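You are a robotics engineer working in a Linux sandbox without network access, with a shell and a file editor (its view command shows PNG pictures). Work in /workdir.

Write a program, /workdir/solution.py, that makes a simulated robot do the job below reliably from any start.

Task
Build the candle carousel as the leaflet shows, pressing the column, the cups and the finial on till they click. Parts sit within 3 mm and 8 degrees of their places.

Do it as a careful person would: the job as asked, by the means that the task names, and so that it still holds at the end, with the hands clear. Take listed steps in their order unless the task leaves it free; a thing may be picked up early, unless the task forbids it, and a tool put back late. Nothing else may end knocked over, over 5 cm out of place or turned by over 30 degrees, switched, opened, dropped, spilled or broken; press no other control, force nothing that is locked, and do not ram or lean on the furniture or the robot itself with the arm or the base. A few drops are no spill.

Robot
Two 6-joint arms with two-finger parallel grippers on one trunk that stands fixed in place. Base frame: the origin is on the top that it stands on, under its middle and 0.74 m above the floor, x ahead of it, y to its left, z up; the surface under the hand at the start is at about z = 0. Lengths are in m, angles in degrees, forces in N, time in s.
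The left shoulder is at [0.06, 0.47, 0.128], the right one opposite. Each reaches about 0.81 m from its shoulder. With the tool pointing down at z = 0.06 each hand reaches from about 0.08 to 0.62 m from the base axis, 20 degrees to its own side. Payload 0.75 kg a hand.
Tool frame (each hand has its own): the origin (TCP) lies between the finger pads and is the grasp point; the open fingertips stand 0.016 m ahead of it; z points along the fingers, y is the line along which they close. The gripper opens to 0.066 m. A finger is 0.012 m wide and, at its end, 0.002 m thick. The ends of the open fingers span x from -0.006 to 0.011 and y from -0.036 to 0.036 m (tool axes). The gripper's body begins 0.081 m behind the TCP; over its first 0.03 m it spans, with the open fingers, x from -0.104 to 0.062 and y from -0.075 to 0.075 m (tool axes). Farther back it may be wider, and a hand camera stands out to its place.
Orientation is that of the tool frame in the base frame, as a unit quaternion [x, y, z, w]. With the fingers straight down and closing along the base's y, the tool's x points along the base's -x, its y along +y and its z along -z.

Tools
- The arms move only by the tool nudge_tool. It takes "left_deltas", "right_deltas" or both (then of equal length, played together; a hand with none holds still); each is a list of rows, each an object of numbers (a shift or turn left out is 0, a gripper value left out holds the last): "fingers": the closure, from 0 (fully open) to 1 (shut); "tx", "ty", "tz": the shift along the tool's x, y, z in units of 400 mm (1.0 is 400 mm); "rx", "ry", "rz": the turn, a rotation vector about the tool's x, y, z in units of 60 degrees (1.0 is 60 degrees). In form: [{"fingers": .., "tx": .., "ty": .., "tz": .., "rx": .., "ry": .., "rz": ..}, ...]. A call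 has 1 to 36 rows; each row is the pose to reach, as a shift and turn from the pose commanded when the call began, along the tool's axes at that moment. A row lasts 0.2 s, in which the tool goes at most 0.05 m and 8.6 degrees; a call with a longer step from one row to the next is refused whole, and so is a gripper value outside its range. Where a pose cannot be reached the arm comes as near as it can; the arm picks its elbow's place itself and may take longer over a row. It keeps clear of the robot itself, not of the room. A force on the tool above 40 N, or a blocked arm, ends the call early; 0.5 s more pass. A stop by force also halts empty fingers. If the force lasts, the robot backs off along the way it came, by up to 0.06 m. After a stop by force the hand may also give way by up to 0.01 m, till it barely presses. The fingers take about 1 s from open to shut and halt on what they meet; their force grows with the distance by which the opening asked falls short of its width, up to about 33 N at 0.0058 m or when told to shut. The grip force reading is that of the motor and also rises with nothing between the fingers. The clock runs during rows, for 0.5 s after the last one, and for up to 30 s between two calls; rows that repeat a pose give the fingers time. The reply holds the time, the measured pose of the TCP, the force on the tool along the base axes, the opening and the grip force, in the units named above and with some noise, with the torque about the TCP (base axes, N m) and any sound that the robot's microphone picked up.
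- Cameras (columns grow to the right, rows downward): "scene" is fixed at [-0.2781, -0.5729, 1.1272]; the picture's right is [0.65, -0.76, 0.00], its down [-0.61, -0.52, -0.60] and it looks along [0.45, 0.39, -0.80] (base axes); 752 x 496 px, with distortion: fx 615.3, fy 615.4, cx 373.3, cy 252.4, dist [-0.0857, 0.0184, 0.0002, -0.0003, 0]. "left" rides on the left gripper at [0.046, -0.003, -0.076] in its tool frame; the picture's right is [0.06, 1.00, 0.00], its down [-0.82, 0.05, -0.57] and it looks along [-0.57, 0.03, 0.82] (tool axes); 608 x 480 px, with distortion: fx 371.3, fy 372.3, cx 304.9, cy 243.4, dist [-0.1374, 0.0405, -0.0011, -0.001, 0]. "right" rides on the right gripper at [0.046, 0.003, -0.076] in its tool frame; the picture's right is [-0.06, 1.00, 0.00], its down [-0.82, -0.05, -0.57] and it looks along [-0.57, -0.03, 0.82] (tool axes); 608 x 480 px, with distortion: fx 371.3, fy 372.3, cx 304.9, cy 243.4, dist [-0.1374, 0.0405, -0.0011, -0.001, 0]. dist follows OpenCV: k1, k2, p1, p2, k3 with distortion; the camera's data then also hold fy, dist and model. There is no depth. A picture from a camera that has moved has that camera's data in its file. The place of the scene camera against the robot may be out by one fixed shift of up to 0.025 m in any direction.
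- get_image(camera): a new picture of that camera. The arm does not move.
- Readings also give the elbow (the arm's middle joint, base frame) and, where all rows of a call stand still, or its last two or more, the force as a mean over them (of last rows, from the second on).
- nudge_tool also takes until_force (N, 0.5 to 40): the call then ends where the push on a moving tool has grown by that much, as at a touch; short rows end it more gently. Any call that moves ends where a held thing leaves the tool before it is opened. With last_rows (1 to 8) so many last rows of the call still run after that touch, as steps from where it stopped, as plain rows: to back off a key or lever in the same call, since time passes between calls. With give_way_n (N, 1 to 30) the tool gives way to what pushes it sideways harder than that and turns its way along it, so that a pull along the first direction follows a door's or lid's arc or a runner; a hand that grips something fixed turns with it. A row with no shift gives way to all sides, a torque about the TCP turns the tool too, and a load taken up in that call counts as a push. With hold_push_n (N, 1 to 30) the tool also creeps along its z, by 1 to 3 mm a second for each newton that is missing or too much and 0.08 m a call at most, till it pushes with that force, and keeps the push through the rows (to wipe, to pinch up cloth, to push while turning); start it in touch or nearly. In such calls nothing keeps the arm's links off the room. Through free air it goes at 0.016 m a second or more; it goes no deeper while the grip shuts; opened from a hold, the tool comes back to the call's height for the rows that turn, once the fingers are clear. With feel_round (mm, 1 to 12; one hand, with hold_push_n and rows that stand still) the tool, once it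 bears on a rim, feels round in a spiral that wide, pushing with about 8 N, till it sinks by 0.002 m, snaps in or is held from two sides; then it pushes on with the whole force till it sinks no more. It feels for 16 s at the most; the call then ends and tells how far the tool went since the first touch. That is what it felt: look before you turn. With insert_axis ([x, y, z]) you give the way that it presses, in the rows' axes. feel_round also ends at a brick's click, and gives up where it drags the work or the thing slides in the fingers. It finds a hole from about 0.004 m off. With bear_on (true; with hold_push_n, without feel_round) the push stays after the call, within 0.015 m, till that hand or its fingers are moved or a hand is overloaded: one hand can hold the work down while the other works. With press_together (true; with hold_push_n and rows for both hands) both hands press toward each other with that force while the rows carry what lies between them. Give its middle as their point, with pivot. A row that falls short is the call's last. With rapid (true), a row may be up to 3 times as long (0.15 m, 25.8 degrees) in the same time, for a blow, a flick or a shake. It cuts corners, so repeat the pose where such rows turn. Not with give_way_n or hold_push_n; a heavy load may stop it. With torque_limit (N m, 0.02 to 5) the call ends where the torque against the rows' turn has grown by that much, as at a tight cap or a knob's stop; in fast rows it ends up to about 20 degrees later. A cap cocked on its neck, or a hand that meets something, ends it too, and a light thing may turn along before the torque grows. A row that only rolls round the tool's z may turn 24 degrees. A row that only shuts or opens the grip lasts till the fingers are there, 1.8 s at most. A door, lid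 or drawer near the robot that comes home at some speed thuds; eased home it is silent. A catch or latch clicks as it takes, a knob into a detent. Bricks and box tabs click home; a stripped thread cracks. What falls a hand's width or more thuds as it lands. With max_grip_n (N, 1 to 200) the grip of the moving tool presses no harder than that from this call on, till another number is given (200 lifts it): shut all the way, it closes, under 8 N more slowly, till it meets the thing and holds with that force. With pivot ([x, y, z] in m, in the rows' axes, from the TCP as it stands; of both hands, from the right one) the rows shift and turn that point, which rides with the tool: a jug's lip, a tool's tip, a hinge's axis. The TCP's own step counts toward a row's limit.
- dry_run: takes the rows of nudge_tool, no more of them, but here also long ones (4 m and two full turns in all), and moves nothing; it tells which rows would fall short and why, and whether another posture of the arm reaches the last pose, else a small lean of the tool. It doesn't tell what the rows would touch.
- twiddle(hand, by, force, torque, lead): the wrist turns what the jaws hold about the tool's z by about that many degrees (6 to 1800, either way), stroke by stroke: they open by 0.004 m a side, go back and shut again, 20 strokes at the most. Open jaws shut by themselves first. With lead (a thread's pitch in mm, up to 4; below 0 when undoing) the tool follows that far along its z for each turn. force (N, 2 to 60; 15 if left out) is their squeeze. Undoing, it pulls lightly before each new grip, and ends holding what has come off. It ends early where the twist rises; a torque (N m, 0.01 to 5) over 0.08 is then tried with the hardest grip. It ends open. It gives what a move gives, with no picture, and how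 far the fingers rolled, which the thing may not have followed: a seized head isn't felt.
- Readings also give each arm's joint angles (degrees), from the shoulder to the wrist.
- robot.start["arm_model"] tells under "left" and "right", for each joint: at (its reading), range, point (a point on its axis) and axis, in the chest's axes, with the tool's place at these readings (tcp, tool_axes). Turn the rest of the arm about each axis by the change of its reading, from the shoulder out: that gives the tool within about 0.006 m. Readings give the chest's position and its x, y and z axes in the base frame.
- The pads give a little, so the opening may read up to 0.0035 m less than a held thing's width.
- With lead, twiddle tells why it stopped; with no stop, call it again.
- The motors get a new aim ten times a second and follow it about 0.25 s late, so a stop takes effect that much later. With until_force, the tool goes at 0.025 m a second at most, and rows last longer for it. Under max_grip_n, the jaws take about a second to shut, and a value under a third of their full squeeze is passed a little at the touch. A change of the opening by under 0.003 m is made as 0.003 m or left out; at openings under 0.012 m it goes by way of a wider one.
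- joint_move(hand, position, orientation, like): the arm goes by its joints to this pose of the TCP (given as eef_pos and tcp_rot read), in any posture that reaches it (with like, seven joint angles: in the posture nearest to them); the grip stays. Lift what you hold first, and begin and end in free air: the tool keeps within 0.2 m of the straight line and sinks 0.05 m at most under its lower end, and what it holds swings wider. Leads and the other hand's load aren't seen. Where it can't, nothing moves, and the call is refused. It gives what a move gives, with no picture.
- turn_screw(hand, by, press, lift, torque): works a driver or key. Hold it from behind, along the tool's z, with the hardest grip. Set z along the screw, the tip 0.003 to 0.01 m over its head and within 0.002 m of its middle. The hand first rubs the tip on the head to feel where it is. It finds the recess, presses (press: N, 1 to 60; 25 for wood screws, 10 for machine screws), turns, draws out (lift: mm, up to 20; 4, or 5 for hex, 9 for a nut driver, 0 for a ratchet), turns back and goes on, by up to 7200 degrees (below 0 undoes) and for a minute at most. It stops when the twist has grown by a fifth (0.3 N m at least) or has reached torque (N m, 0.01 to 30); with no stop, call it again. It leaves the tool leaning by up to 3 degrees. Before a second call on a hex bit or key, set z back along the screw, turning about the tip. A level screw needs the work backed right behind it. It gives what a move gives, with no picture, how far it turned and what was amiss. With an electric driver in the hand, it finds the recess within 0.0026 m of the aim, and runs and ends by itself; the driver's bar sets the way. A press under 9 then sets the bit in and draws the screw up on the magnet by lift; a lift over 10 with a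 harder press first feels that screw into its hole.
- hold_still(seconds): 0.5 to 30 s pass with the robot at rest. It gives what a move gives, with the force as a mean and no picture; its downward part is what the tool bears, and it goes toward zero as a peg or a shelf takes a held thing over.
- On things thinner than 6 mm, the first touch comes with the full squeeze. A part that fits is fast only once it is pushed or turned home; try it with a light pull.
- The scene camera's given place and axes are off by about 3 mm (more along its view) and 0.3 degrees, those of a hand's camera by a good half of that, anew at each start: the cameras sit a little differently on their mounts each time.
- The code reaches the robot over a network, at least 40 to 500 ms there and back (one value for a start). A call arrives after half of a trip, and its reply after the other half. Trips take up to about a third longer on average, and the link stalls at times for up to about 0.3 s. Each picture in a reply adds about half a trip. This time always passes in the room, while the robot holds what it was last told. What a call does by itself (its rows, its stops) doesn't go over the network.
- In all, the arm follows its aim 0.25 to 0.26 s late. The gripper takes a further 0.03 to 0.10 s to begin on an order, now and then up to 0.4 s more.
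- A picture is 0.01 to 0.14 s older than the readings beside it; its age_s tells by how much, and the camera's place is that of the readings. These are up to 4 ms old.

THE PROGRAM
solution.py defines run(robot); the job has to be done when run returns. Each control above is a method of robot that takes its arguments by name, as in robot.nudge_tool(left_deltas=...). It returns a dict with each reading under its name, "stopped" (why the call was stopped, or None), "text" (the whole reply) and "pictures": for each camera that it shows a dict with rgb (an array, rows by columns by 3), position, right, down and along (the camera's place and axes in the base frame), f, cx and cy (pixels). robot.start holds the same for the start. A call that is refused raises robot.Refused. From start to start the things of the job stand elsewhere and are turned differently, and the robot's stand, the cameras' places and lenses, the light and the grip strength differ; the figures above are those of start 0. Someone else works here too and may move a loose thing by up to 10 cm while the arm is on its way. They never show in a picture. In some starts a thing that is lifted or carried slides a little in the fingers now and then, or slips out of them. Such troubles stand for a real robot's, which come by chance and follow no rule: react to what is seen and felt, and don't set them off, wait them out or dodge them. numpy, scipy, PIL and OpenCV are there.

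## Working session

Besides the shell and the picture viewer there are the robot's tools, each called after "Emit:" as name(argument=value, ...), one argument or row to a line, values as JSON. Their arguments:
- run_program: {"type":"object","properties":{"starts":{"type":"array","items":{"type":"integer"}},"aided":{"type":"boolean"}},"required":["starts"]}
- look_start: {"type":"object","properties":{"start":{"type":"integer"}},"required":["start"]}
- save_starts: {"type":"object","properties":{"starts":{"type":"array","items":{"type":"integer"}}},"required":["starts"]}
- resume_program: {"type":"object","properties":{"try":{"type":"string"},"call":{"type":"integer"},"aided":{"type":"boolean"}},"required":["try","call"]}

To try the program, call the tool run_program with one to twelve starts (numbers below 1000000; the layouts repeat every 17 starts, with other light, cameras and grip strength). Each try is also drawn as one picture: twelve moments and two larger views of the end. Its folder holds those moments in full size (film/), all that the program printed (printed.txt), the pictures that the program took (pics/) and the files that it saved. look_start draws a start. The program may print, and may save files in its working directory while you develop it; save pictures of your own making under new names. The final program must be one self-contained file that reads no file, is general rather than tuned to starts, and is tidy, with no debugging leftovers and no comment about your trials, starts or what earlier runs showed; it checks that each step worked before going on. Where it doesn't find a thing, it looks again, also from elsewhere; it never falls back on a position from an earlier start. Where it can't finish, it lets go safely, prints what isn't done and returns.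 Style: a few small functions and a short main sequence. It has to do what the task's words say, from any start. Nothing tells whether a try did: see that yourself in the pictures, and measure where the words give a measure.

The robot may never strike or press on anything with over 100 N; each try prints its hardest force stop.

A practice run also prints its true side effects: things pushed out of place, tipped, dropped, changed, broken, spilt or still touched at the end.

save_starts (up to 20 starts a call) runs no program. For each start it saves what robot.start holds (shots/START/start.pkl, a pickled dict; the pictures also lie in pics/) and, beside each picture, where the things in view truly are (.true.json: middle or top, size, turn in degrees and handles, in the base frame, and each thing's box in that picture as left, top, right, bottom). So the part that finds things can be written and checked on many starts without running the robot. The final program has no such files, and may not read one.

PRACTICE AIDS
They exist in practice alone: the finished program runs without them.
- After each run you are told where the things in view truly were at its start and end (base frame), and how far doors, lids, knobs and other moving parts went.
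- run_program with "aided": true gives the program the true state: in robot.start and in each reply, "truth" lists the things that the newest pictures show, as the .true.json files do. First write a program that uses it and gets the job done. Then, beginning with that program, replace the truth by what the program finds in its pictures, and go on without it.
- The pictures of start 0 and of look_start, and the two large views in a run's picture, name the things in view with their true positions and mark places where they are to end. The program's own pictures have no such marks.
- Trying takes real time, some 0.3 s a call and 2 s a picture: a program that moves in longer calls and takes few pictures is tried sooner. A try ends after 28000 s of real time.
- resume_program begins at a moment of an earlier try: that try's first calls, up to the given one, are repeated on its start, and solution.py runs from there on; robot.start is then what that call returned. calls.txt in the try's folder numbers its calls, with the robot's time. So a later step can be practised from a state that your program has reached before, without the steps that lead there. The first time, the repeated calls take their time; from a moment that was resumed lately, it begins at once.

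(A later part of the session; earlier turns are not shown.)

```bash
cd /workdir/src; cat p3.py p4.py
```

```text
# ------------------------------------------------------------------ vision

UNKNOWN, FAMILIAR = (6, 6, 5, 8, 8, 12), (3, 3, 2, 3, 3, 4)     # how far poses may be out, in mm and degrees


class View:
    """A hand camera's picture, freed of lens distortion, with the camera's true pose."""

    SIZE = np.array([656, 512])

    def __init__(self, picture, arm):
        self.arm, self.given, self.read = arm, camera_pose(picture), arm.read_pose()
        self.pose, self.focal = arm.true_camera(self.given), picture["f"]
        lens = np.array([[self.focal, 0, picture["cx"]], [0, picture["fy"], picture["cy"]], [0, 0, 1]])
        ideal = np.array([[self.focal, 0, self.SIZE[0] / 2], [0, self.focal, self.SIZE[1] / 2], [0, 0, 1]])
        maps = cv2.initUndistortRectifyMap(lens, np.array(picture["dist"]), None, ideal, self.SIZE, cv2.CV_32FC1)
        self.rgb = cv2.remap(picture["rgb"], *maps, cv2.INTER_CUBIC, borderMode=cv2.BORDER_REPLICATE)
        self.clear = cv2.remap(np.ones(picture["rgb"].shape[:2], np.uint8), *maps, cv2.INTER_NEAREST)
        smooth = cv2.GaussianBlur(self.rgb, (0, 0), 0.7).astype(np.float32) / 255
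        self.lab = cv2.cvtColor(smooth, cv2.COLOR_RGB2LAB) * np.float32([0.4, 1, 1])
        self.hsv, self.likenesses = cv2.cvtColor(smooth, cv2.COLOR_RGB2HSV), {}
        for finger in both_fingers(FINGER, arm.read("opening")):
            self.hide(apply(self.pose @ inv(arm.lens()), finger))

    def silhouette(self, piece):
        return cv2.convexHull(np.clip(self.project(piece), -2000, 2000).round().astype(np.int32))

    def hide(self, piece):
        cv2.fillConvexPoly(self.clear, self.silhouette(piece), 0)
        cv2.polylines(self.clear, [self.silhouette(piece)], True, 0, 8)

    def cover(self, pieces):
        """For each pixel, the top of the highest piece that it shows."""
        tops = np.full(self.clear.shape, -1, np.float32)
        for piece in sorted(pieces, key=lambda piece: piece[:, 2].max()):
            if apply(inv(self.pose), piece)[:, 2].min() > 0.01:
                cv2.fillConvexPoly(tops, self.silhouette(piece), float(piece[:, 2].max()))
        return tops

    def at(self, image, pixels):
        x, y = np.moveaxis(np.clip(pixels, 0, self.SIZE - 1).round().astype(int), -1, 0)
        return image[y, x]

    def shows(self, pixels):
        return (self.at(self.clear, pixels) > 0) & np.all((pixels > 3) & (pixels < self.SIZE - 4), -1)

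    def likeness(self, kind):
        """How much each pixel has the colour of that kind of part, from 0 to 1."""
        if kind not in self.likenesses:
            hue_low, hue_high, pale, vivid, dim = kind.colour
            hue, saturation, value = wrap(self.hsv[..., 0]), self.hsv[..., 1], self.hsv[..., 2]
            inside = [(hue - hue_low) / 6, (hue_high - hue) / 6, (saturation - pale) / 0.15,
                      (vivid - saturation) / 0.15 + (vivid == 1), (value - dim) / 0.15]
            self.likenesses[kind] = np.clip(np.min(inside, axis=0) + 0.5, 0, 1).astype(np.float32)
        return self.likenesses[kind]

    def project(self, points):
        local = (points - self.pose[:3, 3]) @ self.pose[:3, :3]
        return local[..., :2] / np.maximum(local[..., 2:], 0.005) * self.focal + self.SIZE / 2

    def project_held(self, points):
        return self.project(apply(self.pose @ inv(self.arm.lens()), points))

    def on_plane(self, pixels, z):
        rays = np.c_[(pixels - self.SIZE / 2) / self.focal, np.ones(len(pixels))] @ self.pose[:3, :3].T
        return self.pose[:3, 3] + rays * (z - self.pose[2, 3]) / np.minimum(rays[:, 2:], -1e-6)


def pin_spots(view):
    """Middles of the small bright spots that lie on reddish wood."""
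    red, green, blue = np.moveaxis(view.rgb.astype(np.float32), 2, 0)
    excess = green - cv2.morphologyEx(cv2.GaussianBlur(green, (0, 0), 1), cv2.MORPH_OPEN, np.ones((23, 23)))
    peak = cv2.dilate(cv2.GaussianBlur(excess, (0, 0), 1.5), np.ones((21, 21)))
    bright = (excess > 0.55 * peak) & (peak > 35) & (red > 0.95 * blue)
    count, labels, stats, centres = cv2.connectedComponentsWithStats(bright.astype(np.uint8))
    wood = (red > 1.2 * green) & (view.clear > 0)
    spots = []
    for label in range(1, count):
        width, height, area = stats[label, 2:]
        if 12 < area < 500 and area > 0.45 * max(width, height) ** 2:
            spot = (labels == label).astype(np.uint8)
            around = cv2.dilate(spot, np.ones((13, 13))) > cv2.dilate(spot, np.ones((7, 7)))
            if wood[around].mean() > 0.7:
                spots.append(centres[label])
    return np.reshape(spots, (-1, 2))


def fingertip_offset(views):
    """How far the open fingers, which show dark in all views of their camera, are from where they are taken to be."""
    grey = np.percentile([view.lab[..., 0] for view in views], 80, axis=0).astype(np.float32)
    window, corners = np.mgrid[-22:22:0.25, -22:22:0.25].T, []
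    for guess, inward in zip(views[0].project_held(FINGERTIPS), (-1, 1)):
        levels = sample(grey, guess + window)
        dark = window[levels < np.percentile(levels, [3, 60]).mean()]
        corners.append(guess + dark[np.argmax(dark @ [inward, -1])])
    fit = least_squares(lambda offset: (views[0].project_held(FINGERTIPS + offset) - corners).ravel(), np.zeros(3))
    return fit.x if abs(fit.fun).max() < 2 and norm(fit.x) < 5 * MM else np.zeros(3)


def sample(image, pixels):
    pixels = pixels.astype(np.float32)
    return cv2.remap(image, pixels[..., 0], pixels[..., 1], cv2.INTER_LINEAR, borderMode=cv2.BORDER_REPLICATE)


def outline(view, pieces, gap=3.0):
    """Points on the rim that these convex pieces show together, with its outward normals in the picture."""
    points, normals, hulls = [np.zeros((0, 3))], [np.zeros((0, 2))], []
    for corners in pieces:
        pixels = np.clip(view.project(corners), -2000, 2000)
        starts = cv2.convexHull(pixels.astype(np.float32), returnPoints=False).ravel()
        ends = np.roll(starts, -1)
        sides = pixels[ends] - pixels[starts]
        lengths = norm(sides, axis=1) + 1e-9
        outward = sides[:, ::-1] * [1, -1] / lengths[:, None]
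        hulls.append((outward, (outward * pixels[starts]).sum(1)))
        along = np.arange(gap / 2, lengths.sum(), gap)
        side = np.searchsorted(lengths.cumsum(), along)
        rest = ((lengths.cumsum()[side] - along) / lengths[side])[:, None]
        points.append(corners[starts[side]] * rest + corners[ends[side]] * (1 - rest))
        normals.append(outward[side])
    points, normals = np.concatenate(points), np.concatenate(normals)
    beyond = view.project(points) + 0.7 * normals
    free = np.ones(len(points), bool)
    for outward, offsets in hulls:
        free &= (beyond @ outward.T - offsets).max(1) > 0
    return points[free], normals[free]


def find_edges(view, likeness, points, normals, polarity, reach):
    """How far out the best edge lies from each outline point, in pixels, and how strong it is."""
    offsets = np.arange(-reach - 2, reach + 2.1, 0.5)
    lines = view.project(points)[:, None] + normals[:, None] * offsets[:, None]
    colours, alike, offsets = sample(view.lab, lines), sample(likeness, lines), offsets[2:-2]
    change = colours[:, :-4] - colours[:, 4:]
    strength = np.maximum(polarity * change[..., 0], 0) if polarity else norm(change, axis=2)
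    favour = np.exp(-0.4 * (offsets / reach) ** 2) * (1 if polarity else 1 + 0.8 * (alike[:, :-4] - alike[:, 4:]))
    best, rows = np.clip((strength * favour).argmax(1), 2, len(offsets) - 3), np.arange(len(points))
    before, peak, after = (strength[rows, best + step] for step in (-2, 0, 2))
    return offsets[best] + np.clip(0.5 * (before - after) / np.minimum(before - 2 * peak + after, -1e-6), -1, 1), peak


def edge_clues(view, members, screens, reach):
    """Visible outline points of (kind, pose) pairs with their normals, gaps to the nearest edge and polarity."""
    cover = view.cover(screens + [piece for kind, pose in members for piece in placed(pose, kind.pieces)])
    clues, total = [np.zeros((0, 8))], 1
    for kind, pose in members:
        for pieces, polarity in [(kind.pieces, 0), (kind.bright, 1), (kind.dark, -1)]:
            points, normals = outline(view, placed(pose, pieces))
            pixels = view.project(points)
            shown = view.shows(pixels) & (view.at(cover, pixels + 2.5 * normals) < points[:, 2] + 1.5 * MM)
            points, normals, total = points[shown], normals[shown], total + len(points)
            if len(points):
                gaps, strengths = find_edges(view, view.likeness(kind), points, normals, polarity, reach)
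                clues.append(np.c_[points, normals, gaps, strengths, np.full(len(gaps), polarity)])
    return np.concatenate(clues), total


def fit_outlines(views, members, frame, spread, reaches, screens=(), mark_weight=1):
    """Finds the motion that lays the outlines of (kind, pose) pairs on the edges in the pictures.

    spread tells how far they may be out: shifts in millimetres and turns in degrees about the frame's axes.
    Gives the motion, the share of the visible outline that was found, and the share that is visible."""
    spread, state = np.array(spread) * [MM, MM, MM, 1, 1, 1], np.zeros(7)

    def change(values):
        return frame @ motion(values[:6] * spread) @ inv(frame)

    for reach in reaches:
        nudges = np.array([change(state + 0.01 * unit) for unit in np.eye(7)[:6]]) @ inv(change(state))
        moved, rows, total = [(kind, change(state) @ pose) for kind, pose in members], [], 0
        for view in views:
            clues, count = edge_clues(view, moved, list(screens), reach)
            points, normals, gaps, strengths, marks = np.split(clues, [3, 5, 6, 7], axis=1)
            slopes = ((view.project(apply(nudges, points)) - view.project(points)) * normals).sum(2).T / 0.01
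            rows.append(np.c_[slopes, 0.3 * (marks == 0), gaps, (strengths > 2.5) * np.where(marks, mark_weight, 1)])
            total += count
        slopes, gaps, weights = np.split(np.concatenate(rows), [7, 8], axis=1)
        gaps, weights, step = gaps[:, 0] - slopes[:, 6] * state[6], weights[:, 0], np.zeros(7)
        for width in np.linspace(reach, 0.4 * reach, 5):
            trust = weights / (1 + ((gaps - slopes @ step) / width) ** 2) ** 2 / (0.7 * reach) ** 2
            step = np.linalg.solve(slopes.T * trust @ slopes + np.eye(7), slopes.T * trust @ gaps - state)
        state += step
    found = (abs(gaps - slopes @ step) < 1) & (weights > 0)
    return change(state), found.sum() / max(len(found), 20), len(found) / total


def fit_pose(views, kind, pose, spread, reaches=(8, 5, 3, 2, 2), screens=()):
    """Fits one part about its middle; gives its pose and the shares of its outline found and visible."""
    middle = shift(*apply(pose, [kind.middle])[0])
    change, share, shown = fit_outlines(views, [(kind, pose)], middle, spread, reaches, screens)
    return change @ pose, share, shown


def at_rest(kind, rest, yaw):
    """The pose of a part that lies in one of its ways with its middle over the origin."""
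    lean, spin, height = rest
    pose = turn("z", yaw) @ turn("y", lean) @ turn("z", spin) @ shift(*-kind.middle)
    return shift(z=height - apply(pose, kind.corners)[:, 2].min()) @ pose


def guesses(view, kind, rests, floor):
    """Rough poses at which the part's outline encloses its colour, the best first."""
    likeness, found = view.likeness(kind), []
    patches = cv2.morphologyEx(((likeness > 0.5) & (view.clear > 0)).astype(np.uint8), cv2.MORPH_OPEN, np.ones((3, 3)))
    count, labels, stats, centres = cv2.connectedComponentsWithStats(cv2.dilate(patches, np.ones((5, 5))))
    rests = [at_rest(kind, rest, yaw) for rest in rests
             for yaw in np.arange(0, 360 if rest[0] % 180 else kind.period or 1, 10)]
    for label in 1 + np.flatnonzero(stats[1:, 4] > 250):
        seeds = np.argwhere(labels[::3, ::3] == label)[:, ::-1] * 3.0
        for rest in rests:
            height = floor + apply(rest, [kind.middle])[0, 2]
            centre = view.on_plane(centres[[label]], height)[0]
            if norm(centre - view.pose[:3, 3]) > 0.55:
                break
            points, normals = outline(view, placed(shift(*centre[:2], floor) @ rest, kind.body))
            picks = np.linspace(0, len(points) - 1, 40).astype(int)
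            rim = seeds[:, None] + view.project(points[picks]) - centres[label]
            shown = view.shows(rim)
            contrast = sample(likeness, rim - 3 * normals[picks]) - sample(likeness, rim + 4 * normals[picks])
            scores = (contrast * shown).sum(1) / np.maximum(shown.sum(1), 32)
            for best in np.argsort(-scores)[:30]:
                if scores[best] > 0.35:
                    found.append((scores[best], shift(*view.on_plane(seeds[[best]], height)[0, :2], floor) @ rest))
    return distinct(kind, found, 0.8)


def distinct(kind, scored, alike=-2):
    """Of (score, pose) pairs, the best ones that lie apart or whose axes are less alike than this."""
    kept = []
    for score, pose in sorted(scored, key=lambda pair: -pair[0]):
        if all(norm(apply(pose - other, [kind.middle])[0, :2]) > 0.025 or pose[:3, 2] @ other[:3, 2] < alike
               for _, other in kept):
            kept.append((score, pose))
    return kept


def sightings(view, kind, rests, floor=0.009):
    """(score, pose) of each part of one kind that a picture seems to show."""
    found = []
    for score, guess in guesses(view, kind, rests, floor)[:14]:
        pose, share, shown = fit_pose([view], kind, guess, UNKNOWN)
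        if share > 0.6 and shown > 0.5:
            found.append((share * shown + 0.3 * score, pose))
    return found


def confirmed(views, kind, found):
    """Poses of the sightings that hold up in all pictures which show them, the surest first."""
    poses = []
    for score, pose in distinct(kind, found):
        shares = np.array([view.shows(view.project(apply(pose, kind.corners))).mean() for view in views])
        seeing = [view for view, share in zip(views, shares) if share >= min(0.6, shares.max())]
        pose, share, _ = fit_pose(seeing, kind, pose, UNKNOWN, reaches=(10, 8, 5, 3, 2, 2))
        share = max(share, np.mean([fit_pose([view], kind, pose, FAMILIAR, (2,))[1] for view in seeing]) - 0.15)
        if share > 0.6 and score + share > 1.4:
            poses.append((score + share, pose))
    return [pose for _, pose in distinct(kind, poses)]


# ---------------------------------------------------------------- planning

PARKED = np.array([0.0, -45, 120, 0, 90, 0])
ROOMY, TIGHT = 10 * MM, 2 * MM


class Relief:
    """A height map of what stands on the table, in cells of one millimetre."""

    CORNER, CELLS = np.array([0, -0.7]), np.array([750, 1400])

    def __init__(self, pieces, floor, leaflet):
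        slope = 1.9 * (np.arange(self.CELLS[0]) * MM - leaflet)
        self.heights = np.tile(np.maximum(floor, slope), (self.CELLS[1], 1)).astype(np.float32)
        posts = [ring(radius, height, 12) + [x, y, 0] for x, y, radius, height in
                 [(0.02, 0, 0.06, 1), (0.06, 0.47, 0.1, 0.17), (0.06, -0.47, 0.1, 0.17)]]
        for piece in sorted(pieces + posts, key=lambda piece: piece[:, 2].max()):
            outline = cv2.convexHull(((piece[:, :2] - self.CORNER) / MM).round().astype(np.int32))
            cv2.fillConvexPoly(self.heights, outline, float(max(piece[:, 2].max(), floor)))
        self.heights = np.maximum(self.heights, slope.astype(np.float32))
        self.grown = {}

    def under(self, points, margin):
        if margin not in self.grown:
            self.grown[margin] = cv2.dilate(self.heights, np.ones((2 * round(margin / MM) + 1,) * 2))
        x, y = np.moveaxis(np.clip((points[..., :2] - self.CORNER) / MM + 0.5, 0, self.CELLS - 1).astype(int), -1, 0)
        return self.grown[margin][y, x]

    def clears(self, points, margin):
        return np.all(points[..., 2] > self.under(points, margin) + margin, -1)

    def admits(self, arm, joints, opening, margin=ROOMY, load=None):
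        """Which of these joint angles are within range and keep the arm and its load off everything."""
        joints = np.atleast_2d(joints)
        free = in_range(joints)
        frames = arm.frames(joints[free])
        tips = np.concatenate(both_fingers(FINGER_SKIN, opening) + ([] if load is None else [load]))
        free[free] = (self.clears(apply(frames[:, -1], tips), margin)
                      & self.clears(apply(frames[:, -1], HAND_SKIN), min(ROOMY, 2.5 * margin))
                      & self.clears(apply(frames[:, 2], FOREARM_SKIN), ROOMY))
        return free


def joint_effort(joints, other):
    return norm((joints - other) * [2, 2, 1.5, 1, 1, 0.6], axis=-1)


def travel(arm, relief, goal):
    """Moves to joint angles by a free way, straight if it can, else by raised detours."""
    arm.resume_aim()
    start, opening, dice = np.clip(arm.joints(), *JOINT_RANGE), arm.read("opening"), np.random.default_rng(0)
    routes, load = [np.array([start, goal])], arm.load and arm.load.skin()
    for size in np.linspace(2, 35, 250):
        detours = start + np.outer(np.sort(dice.random(2)), goal - start)
        detours += size * (dice.normal(0, 0.5, (2, 6)) * [0.5, 1, 1, 1, 1, 1] - [0, 0.7, 0, 0, 0, 0])
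        routes.append(np.vstack([start, np.clip(detours, *JOINT_RANGE), goal]))
    for margin in (2 * ROOMY, ROOMY, TIGHT):
        for route in routes:
            path = subdivide(route, 1.5)
            heights = arm.frames(path)[:, -1, 2, 3]
            ends = np.minimum(joint_effort(path, start), joint_effort(path, goal)) < 8
            if (heights.min() > min(heights[0] - 0.005, heights[-1] - 0.005, 0.12)
                    and relief.admits(arm, path[~ends][::4], opening, margin, load).all()
                    and relief.admits(arm, path[~ends], opening, margin, load).all()
                    and relief.admits(arm, path[ends][1:-1], opening, TIGHT, load).all()):
                return arm.follow(path[1:], rest=1)
    raise Setback(f"the {arm.side} arm has no free way")


def viewpoints(arm, point, distance, azimuths, slants):
    """Joint angles from which the camera sees a point, just above the gap between the fingers."""
    sight = arm.lens() @ turn("x", 10) @ shift(z=distance)
    tools = pointing_down(azimuths, slants - 25)
    tools[:, :3, 3] = point - tools[:, :3, :3] @ sight[:3, 3]
    return arm.solve(tools)


def look_at(arm, relief, point, distance, skip=0):
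    """Takes a picture of a point from above; skip asks for another side than the handiest."""
    azimuths, slants = np.mgrid[0:360:15, -40:41:10].reshape(2, -1)
    joints = viewpoints(arm, point, distance, azimuths, slants)
    usable = np.flatnonzero(relief.admits(arm, joints, arm.read("opening"), 2 * ROOMY))
    if not len(usable):
        raise Setback(f"the {arm.side} arm cannot look there")
    costs = joint_effort(joints[usable], arm.joints()) + 4 * abs(slants[usable])
    travel(arm, relief, joints[usable[np.argsort(costs)[7 * skip % len(usable)]]])
    return arm.look()


# ------------------------------------------------------------- calibration

def match_pins(view, spots, yaw):
    """Finds the star's pin pattern, turned about as yaw says: its pose, pin numbers and pixels."""
    places = view.on_plane(spots, BOARD + PIN_TOPS[1, 2])
    best = None
    for centre, outer in itertools.product(view.on_plane(spots, BOARD + PIN_TOPS[0, 2]), places):
        scale = norm((outer - centre)[:2]) / 0.084
        if abs(scale - 1) < 0.2:
            star = shift(*centre[:2], BOARD) @ turn("z", yaw + wrap(heading(outer - centre) - yaw, 72))
            gaps = norm(apply(star, PIN_TOPS * scale)[:, None, :2] - places[:, :2], axis=2)
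            seen = np.flatnonzero(gaps.min(1) < 0.018)
            score = len(seen) - 20 * gaps.min(1)[seen].sum()
            if len(seen) >= 4 and (best is None or score > best[0]):
                best = score, star, seen, spots[gaps.argmin(1)[seen]]
    return best and best[1:]


def fit_calibration(arms, views, matches, star):
    """Adjusts the arms' errors, the views' poses and the star's pose to the pins matched."""
    def adopt(values):
        for arm, errors in zip(arms, values[3:].reshape(len(arms), -1)):
            arm.errors = errors * ERROR_SPREAD
            own = [view for view in views if view.arm is arm]
            for view, camera in zip(own, arm.true_camera(np.array([view.given for view in own]))):
                view.pose = camera
        return star @ shift(*values[:2] * 0.01) @ turn("z", values[2])

    def misfits(values):
        tops = apply(adopt(values), PIN_TOPS)
        gaps = [(view.project(tops[match[0]]) - match[1]).ravel() for view, match in zip(views, matches) if match]
        return np.concatenate(gaps + [0.3 * values[3:]])

    values = np.zeros(3 + len(arms) * len(ERROR_SPREAD))
    for loss in ("soft_l1", "cauchy"):
        values = least_squares(misfits, values, loss=loss, max_nfev=40).x
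    return adopt(values)


def spot_star(arms, relief):
    for skip, y, arm in itertools.product(range(3), (0, 0.12, -0.12), arms):
        view = look_at(arm, relief, [0.3, y, 0.04], 0.3, skip)
        match = match_pins(view, pin_spots(view), 0)
        if match and len(match[1]) >= 5:
            return match[0], arm
        travel(arm, relief, PARKED)
    raise Setback("the star base is not to be seen")


def varied_viewpoints(arm, relief, point, count):
    dice = np.random.default_rng(0)
    joints = np.concatenate([viewpoints(arm, point, distance, dice.uniform(0, 360, 200), dice.uniform(-45, 45, 200))
                             for distance in (0.22, 0.26, 0.31)])
    joints = joints[relief.admits(arm, joints, 0.066, 2 * ROOMY) & (joints[:, 4] > 20)]
    chosen = [0]
    while len(chosen) < count:
        chosen.append(joint_effort(joints[:, None], joints[chosen]).min(1).argmax())
    return sorted(joints[chosen], key=lambda angles: angles[5])


def calibrate(arms, relief):
    """Learns how each arm truly stands from many views of the star's pins; gives the star's pose."""
    star, first = spot_star(arms, relief)
    views = []
    for arm, count in [(first, 12), (arms[arms[0] is first], 12), (first, 1)]:
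        for joints in varied_viewpoints(arm, relief, star[:3, 3] + [0, 0, 0.03], count):
            travel(arm, relief, joints)
            views.append(arm.look())
        travel(arm, relief, PARKED)
    for arm in arms:
        arm.align([view for view in views if view.arm is arm])
    spots = [pin_spots(view) for view in views]
    matches = [match_pins(view, own, heading(star[:, 0])) for view, own in zip(views, spots)]
    star = fit_calibration(arms, views, [match and match[1:] for match in matches], star)
    matches = []
    for view, own in zip(views, spots):
        gaps = norm(view.project(apply(star, PIN_TOPS))[:, None] - np.r_[own, [[-99, -99]]], axis=2)
        seen = np.flatnonzero(gaps.min(1) < 2.5)
        matches.append((seen, own[gaps.argmin(1)[seen]]) if len(seen) >= 3 else None)
    if not matches[-1] or matches.count(None) > 4:
        raise Setback("the views of the star base do not agree")
    star = fit_calibration(arms, views, matches, star)
    for arm in arms:
        arm.jaws = arm.jaws @ shift(*fingertip_offset([view for view in views if view.arm is arm]))
    return star
```

```bash
cd /workdir/src; cat p5.py
```

```text
# ------------------------------------------------------------ the workshop

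STOCK = {COLUMN: 1, CUP: 5, CANDLE: 5, HUB: 1, VANE: 6, FINIAL: 1}
BOARD_EDGES, LEAFLET = (-0.122, 0.2), 0.213     # along x from the star's place on the board
RACK_TOP = 0.0407
DROOP = 2.6                                     # how far a vane hangs in its hole, and the hub tips under a push


class Part:
    """A part or the seat for one; with a host, it moves along with that."""

    def __init__(self, kind, offset, host=None):
        self.kind, self.offset, self.host = kind, offset, host

    @property
    def pose(self):
        return self.host.pose @ self.offset if self.host else self.offset

    @pose.setter
    def pose(self, pose):
        self.offset = inv(self.host.pose) @ pose if self.host else pose

    def middle(self):
        return apply(self.pose, [self.kind.middle])[0]

    def pieces(self):
        return placed(self.pose, self.kind.pieces + self.kind.bright)

    def skin(self):
        return apply(self.pose, self.kind.skin)

    def floor(self):
        """The height that the fingers have to keep clear of; by a thin vane they may graze the table."""
        return min(BOARD, self.skin()[:, 2].min()) - TIGHT * (self.kind is VANE)

    def rides_on(self, other):
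        return self is other or (self.host is not None and self.host.rides_on(other))


def leaflet_steps(star):
    """The seats on the star base, step by step."""
    column = Part(COLUMN, shift(z=0.022), star)
    cups = [Part(CUP, shift(*top[:2], 0.022), star) for top in PIN_TOPS[1:]]
    hub = Part(HUB, shift(z=0.152), column)
    return [[column], cups, [Part(CANDLE, shift(z=0.0135), cup) for cup in cups], [hub],
            [Part(VANE, hole @ turn("y", DROOP), hub) for hole in HUB_HOLES], [Part(FINIAL, shift(z=0.034), hub)]]


def loose_part(kind, pose):
    """A part at this pose; a round one is turned so that its y axis is level."""
    return Part(kind, pose if kind.period else shift(*pose[:3, 3]) @ turn("z", heading(pose[:, 2])) @ turn("y", tilt(pose)))


def racks_under(parts):
    """The racks that hold the rows of standing candles and vanes."""
    standing = [part for part in parts if part.kind in (CANDLE, VANE) and tilt(part.pose) < 20]
    racks = []
    for one, other in itertools.combinations(standing, 2):
        along = (other.pose - one.pose)[:2, 3]
        if one.kind is other.kind and norm(along) < 0.07:
            corners = box((-24, norm(along) / MM + 24), (-24, 24), (0, 38))
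            racks.append(apply(shift(*one.pose[:2, 3]) @ turn("z", heading(along)), corners))
    return racks


def slots_under(parts):
    """The rack slots that hold the standing vanes."""
    return [Part(SLOT, shift(*part.pose[:2, 3], RACK_TOP) @ turn("z", heading(part.pose[:, 0])))
            for part in parts if part.kind is VANE and tilt(part.pose) < 20]


class Workshop:
    """The two arms and all that is known of the things on the table."""

    def __init__(self, robot):
        self.arms, self.busy = [Arm(robot, "left"), Arm(robot, "right")], None
        self.star = Part(STAR, np.eye(4))
        self.steps = leaflet_steps(self.star)
        self.loose, self.built, self.racks, self.slots = [], [], [], []
        self.kit = np.array([0.26, 0])      # where the star stood at first
        self.trouble_spot, self.stumbles, self.dice = None, 0, np.random.default_rng(0)

    def pieces(self, without=()):
        return self.racks + [piece for part in self.loose + self.built if part not in without for piece in part.pieces()]

    def relief(self, without=(), floor=BOARD):
        return Relief(self.pieces(without), floor, self.kit[0] + LEAFLET)

    def lookout(self):
        """A relief that leaves room for things which are not known, or not where they were."""
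        towers = [ring(0.05, part.skin()[:, 2].max(), 12) + [*part.middle()[:2], 0] for part in self.built]
        return Relief(towers + self.pieces(), 0.11, self.kit[0] + LEAFLET)

    def use(self, arm):
        """Parks the other arm, so that only one at a time is over the work."""
        if self.busy not in (arm, None):
            travel(self.busy, self.relief(), PARKED)
        self.busy = arm

    def look(self, point, skip=0, side=None):
        """Takes a picture of a point with an empty hand, by preference the one on that side."""
        arm = min(self.arms, key=lambda arm: (arm.load is not None, arm.sign * (side or point[1])))
        self.use(arm)
        return look_at(arm, self.lookout(), point, 0.3, skip)

    def missing(self, kind):
        return STOCK[kind] - sum(part.kind is kind for part in self.loose + self.built + [
            arm.load for arm in self.arms if arm.load])

    def free(self, seats):
        return [seat for seat in seats if seat not in self.built]

    def stands(self, kind):
        """The empty rack slots, in which a vane can stand upright to be gripped anew."""
        return [Part(VANE, turn("z", yaw) @ turn("y", DROOP), slot) for yaw in (0, 180) for slot in self.slots
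                if kind is VANE and all(norm((slot.pose - part.pose)[:3, 3]) > 0.015 for part in self.loose)]

    def due(self, kind):
        """The loose parts to go on with: those that lie amiss on the star base come first, and so do the vanes
        for the arm with the longer way, which needs room in the fan."""
        parts, (x, y) = [part for part in self.loose if part.kind is kind], self.star.pose[:2, 3]
        amiss = [part for part in parts if norm(part.pose[:2, 3] - [x, y]) < 0.1 and part.pose[2, 3] > 0.028]
        far = [part for part in parts if kind is VANE and (part.pose[1, 3] - y) * y < 0 and tilt(part.pose) < 20]
        return (amiss or far or parts) if self.stumbles % 3 < 2 else parts


def search_spots(shop):
    """Points to look at and from which side, those round the place of the last trouble first."""
    spots = [np.array([x, shop.kit[1] + y, 0.03]) for y in (0.07, 0.2, 0.33, -0.07, -0.2, -0.33, -0.44)
             for x in shop.kit[0] + np.array([-0.09, 0.11])]
    if shop.trouble_spot is not None:
        near = np.r_[shop.trouble_spot[:2], 0.03]
        yield from [(near, 0), (near, 3)]
        spots.sort(key=lambda spot: norm(spot - near))
    for skip, spot in itertools.product(range(3), spots):
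        yield spot + [0.02 * skip, 0.04 * (skip % 2), 0], skip


def search(shop):
    """Looks over the table, from other sides if need be, till no part is missing."""
    views, found, known = [], {kind: [] for kind in STOCK if shop.missing(kind)}, list(shop.loose)
    for spot, skip in search_spots(shop):
        if len(views) != 1 and not any(shop.missing(kind) for kind in found):
            return
        with contextlib.suppress(Setback):
            views.append(shop.look(spot, skip))
            for piece in [piece for part in known + shop.built[1:] for piece in part.pieces()]:
                views[-1].hide(piece)
            shop.loose = list(known)
            for kind in found:
                found[kind] += sightings(views[-1], kind, kind.rests)
                for floor in (0.009, 0.035) if skip or shop.trouble_spot is not None else ():
                    found[kind] += sightings(views[-1], kind, kind.tumbles, floor)
                for part in [loose_part(kind, pose) for pose in confirmed(views, kind, found[kind])]:
                    if shop.missing(kind) and part.middle()[0] < shop.kit[0] + LEAFLET + 0.02 and all(
                            norm(part.middle() - other.middle()) > 0.02 for other in shop.loose + shop.built[1:]):
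                        shop.loose.append(part)
            say("search", spot, skip, [kind.name for kind in found if shop.missing(kind)], [show(p.pose) for p in shop.loose[len(known):]] if known else "")


# ------------------------------------------------------------ choosing moves

@dataclass
class Handling:
    """How a kind of part is taken and fitted."""
    holds: tuple        # millimetres along its axis where the pads take it, and ahead of the tool's origin
    width: float        # its thickness there
    leans: tuple        # angles between the fingers and its axis at which it can be fitted, the best first
    entry: float        # how far above its seat it first touches
    inside: float       # and below which it has surely found its hole
    pushes: tuple       # newtons that are added to the touch: outside the hole and in it
    clicks: bool = False


LEANS = (0, -15, 15, -30, 30, -45, 45, -60, 60)
HANDLING = {
    COLUMN: Handling(((80, 7), (88, 7), (80, 10), (92, 10), (68, 10), (105, 10)), 0.018,
                     (-60, -52, -68, -45, -76, -85), 0.014, 0.01, (5, 45), True),
    CUP: Handling(((24, 9), (5, 10)), 0.0206, LEANS[:7], 0.008, 0.0062, (10, 45), True),
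    CANDLE: Handling(((50, 8), (50, 15)), 0.014, LEANS, 0.0155, 0.01, (2.5, 5)),
    HUB: Handling(((28, 9),), 0.018, LEANS[:7], 0.028, 0.02, (2.5, 7.5)),
    VANE: Handling(((19.5, 11), (19, 15)), 0.011, LEANS + (-68, 68, -75, 75), 0.016, 0.0105, (2.5, 7.5)),
    FINIAL: Handling(((18.2, 10),), 0.022, LEANS + (-52, 52, -68, 68), 0.008, 0.0045, (2.5, 2.5), True),
}
PAD, CAMERA = np.array([0.0028, 0, 0.011]), np.array([0.046, 0, -0.076])    # in the tool frame
SLACK, STAND_OFF, LIFT = 0.014, 0.055, 0.04
HANDY, UNFIT = 4, 100       # costs below which a move is made at once, and of a grip in which no part can be fitted


def fingers_fit(kind, tool):
    points = apply(tool, np.concatenate(both_fingers(skin([FINGER], 2 * MM), HANDLING[kind].width + 3 * MM)))
    hulls = [ConvexHull(piece).equations for piece in kind.pieces]
    return all((points @ hull[:, :3].T + hull[:, 3]).max(1).min() > 0 for hull in hulls)


@functools.cache
def grips(kind):
    """Tool poses in a part's frame, by hold and lean, then by turns that look the same, then by the others.

    Their ranks are worse where the camera looks along the part's axis or a vane's blade hides its peg."""
    how, tools, ranks = HANDLING[kind], [], []
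    spins = np.arange(0, 360, 90 if kind is VANE else 15).reshape(int(360 / (kind.period or 15)), -1)
    for (number, (height, depth)), lean in itertools.product(enumerate(how.holds), {*how.leans, *range(-165, 181, 15)}):
        tools.append(shift(z=height * MM) @ pointing_down(spins, lean) @ shift(-PAD[0], 0, -depth * MM))
        x, y, z = apply(tools[-1][0], [CAMERA])[:, 0].T
        blind = np.clip(1.5 - np.hypot(x, y) / abs(z) / 0.25, 0, 1)
        rank = 0.15 * number + (0.1 * how.leans.index(lean) if lean in how.leans else UNFIT)
        rank += 3 * np.maximum(blind, x > 0.01) if kind is VANE else 0.7 * blind
        ranks.append(np.where([fingers_fit(kind, tool) for tool in tools[-1][0]], rank, np.inf))
    usable = np.isfinite(ranks).any(1)
    return np.array(tools)[usable], np.array(ranks)[usable]


def awkwardness(arm, relief, kind, tools, slack=SLACK, margin=TIGHT):
    """What it costs to take or leave a part with each of these tool poses; infinite if it cannot be done."""
    shape, tools, opening = tools.shape[:-2], tools.reshape(-1, 4, 4), HANDLING[kind].width + slack
    joints = arm.solve(tools)
    usable, room = abs(tools[:, 2, 1]) < 0.35, np.full(joints.shape, np.inf)
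    for poses in (tools, tools @ shift(z=-0.02), tools @ shift(z=-STAND_OFF), shift(z=LIFT) @ tools):
        angles = arm.solve(poses)
        usable[usable] = relief.admits(arm, angles[usable], opening, margin)
        usable &= abs(angles - joints).max(1) < 40
        room = np.fmin(room, np.minimum(angles - JOINT_RANGE[0], JOINT_RANGE[1] - angles))
    costs = np.maximum(0, 1 - room / [10, 10, 20, 60, 20, 15]) ** 2 @ [1, 1, 2.5, 1, 1, 1] + 6 * abs(tools[:, 2, 1])
    costs += 2 * (room.min(1) < 4)
    for more, cost in [(4 * MM, 0.8), (8 * MM, 0.4)]:
        costs[usable] += cost * ~relief.admits(arm, arm.solve(shift(z=more) @ tools[usable]), opening, more)
    return np.where(usable, costs, np.inf).reshape(shape)


def grip_costs(shop, part, gone=None):
    """The awkwardness of every grip on a part, for both arms; after setbacks, chance makes for other grips."""
    relief, tools = shop.relief([part, gone], part.floor()), part.pose @ grips(part.kind)[0]
    costs = np.array([awkwardness(arm, relief, part.kind, tools) for arm in shop.arms])
    return costs + 0.6 * max(shop.stumbles - 1, 0) * shop.dice.random(costs.shape)


def placing_costs(shop, arm, place):
    """The awkwardness of leaving the load at a place as it is held, for its turns that look the same; and those."""
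    spins = turn("z", np.arange(0, 360, place.kind.period or 5))
    relief, tools = shop.relief(floor=place.floor()), place.pose @ spins @ inv(arm.load.pose)
    return np.minimum(awkwardness(arm, relief, place.kind, tools),
                      awkwardness(arm, relief, place.kind, tools, SLACK / 3, 0) + 1), spins


def best_move(kind, taking, leaving, fitting=True):
    """The cost, arm number and grip of the handiest way to bring a part from one place to another."""
    tools, ranks = grips(kind)
    ranks = np.where(np.isfinite(ranks) & (not fitting), 0, np.where(ranks < UNFIT, ranks, np.inf))
    costs = taking + (leaving.min(2) + ranks)[:, :, None]
    best = np.unravel_index(costs.argmin(), costs.shape)
    return costs[best], best[0], tools[best[1:]]


def resting_places(shop, part):
    """Free places on the board where a part could be laid down, in random order but the roomy ones first."""
    kind, relief = part.kind, shop.relief([part], 0)
    for margin in [2 * ROOMY] * 1200 + [ROOMY] * (6000 if kind is COLUMN else 600):
        x, y, yaw = shop.dice.uniform([BOARD_EDGES[0], -0.3, 0], [BOARD_EDGES[1], 0.3, 360])
        rest = kind.tumbles[shop.dice.integers(len(kind.tumbles))]
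        place = loose_part(kind, shift(*shop.kit + [x, y], BOARD) @ at_rest(kind, rest, yaw))
        span = place.skin()[:, 0] - shop.kit[0]
        if (BOARD_EDGES[0] + margin < span.min() and span.max() < BOARD_EDGES[1] - margin
                and relief.under(place.skin(), margin).max() < 0.005):
            yield place


def detour(shop, later, part, seat, to_beat):
    """The best move of a part to a place from which it can go on to its seat, or at least gets more upright.

    later is the workshop as it will be when the part goes on. Gives the place, the arm's number and the grip."""
    kind, taking, leaving, options = part.kind, grip_costs(shop, part), grip_costs(later, seat), []
    stands = shop.stands(kind)
    if tilt(part.pose) > 25:
        leaving = np.min([leaving] + [grip_costs(later, place, part) + 25 for place in stands], axis=0)
    for place in itertools.chain(stands, resting_places(later, part) if np.isfinite(taking).any() else ()):
        first, *move = best_move(kind, taking, grip_costs(shop, place, part), place.host is not None)
        if np.isfinite(first):
            second = best_move(kind, grip_costs(later, place, part), leaving)[0]
            if tilt(place.pose) < tilt(part.pose) - 25:
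                second = min(second, 20 + tilt(place.pose) / 10)
            way = norm(place.middle() - part.middle())
            options.append((first + second + 3 * way + (place.host is None), place, *move))
        if sum(option[0] < 20 for option in options) > 11 or sum(option[0] < UNFIT for option in options) > 30:
            break
    cost, *move = min(options, key=lambda option: option[0], default=[np.inf])
    say("detour", cost, to_beat, len(options))
    return move if cost < to_beat else None


def next_move(shop, seats):
    """Picks a loose part, where it goes, the arm's number and the grip; the hardest move comes first."""
    kind = seats[0].kind
    parts = shop.due(kind)
    if not parts:
        raise Setback(f"no {kind.name} is to be seen")
    taking, leaving = [grip_costs(shop, part) for part in parts], [grip_costs(shop, seat) for seat in seats]
    moves = [[best_move(kind, one, other) for other in leaving] for one in taking]
    costs = np.minimum([[move[0] for move in row] for row in moves], UNFIT)
    pairs = zip(*linear_sum_assignment(costs))
    for p, s in sorted(pairs, key=lambda pair: (kind is VANE and costs[pair] > HANDY, -costs[pair])):
        if move := costs[p, s] > HANDY and detour(shop, shop, parts[p], seats[s], costs[p, s] + 1):
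            return parts[p], *move
        if costs[p, s] < UNFIT:
            return parts[p], seats[s], *moves[p][s][1:]
    raise Setback(f"no hand can bring a {kind.name} to its seat")


def finial_moves(shop):
    """A move that brings the finial to a handier place, if the fan or the leaflet would be in the way later."""
    *steps, vanes, (seat,) = shop.steps
    later = copy.copy(shop)
    later.built = [shop.star] + sum(steps, vanes) + [Part(VANE, turn("z", 30) @ vane.offset, vane.host) for vane in vanes]
    for part in shop.due(FINIAL):
        cost = best_move(FINIAL, grip_costs(later, part), grip_costs(later, seat))[0]
        if move := cost > HANDY and detour(shop, later, part, seat, min(cost + 1, 20)):
            yield part, *move


def fan_turn(shop, seats):
    """By how much the hub has to be turned for a vane to go in handily."""
    hub, offset, costs = seats[0].host, seats[0].host.offset, {}
    holding = [arm for arm in shop.arms if arm.load and arm.load.kind is VANE]
    taking = [grip_costs(shop, part) for part in shop.due(VANE) if not holding]
    for angle in sorted(range(-180, 180, 15), key=abs):
        hub.offset = offset @ turn("z", angle)
        leaving = np.min([grip_costs(shop, seat) for seat in seats], axis=0) if taking else None
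        costs[angle] = min([best_move(VANE, one, leaving)[0] for one in taking] + [UNFIT] + [
            placing_costs(shop, arm, seat)[0].min() for arm in holding for seat in seats])
        if costs[0] < HANDY:
            break
    hub.offset = offset
    risks = {angle: min(max(costs.get(wrap(angle + step), 0) for step in (-15, 15)), 10) for angle in costs}
    return min(costs, key=lambda angle: costs[angle] + abs(angle) / 90 + bool(angle) * 0.3 * risks[angle])
```

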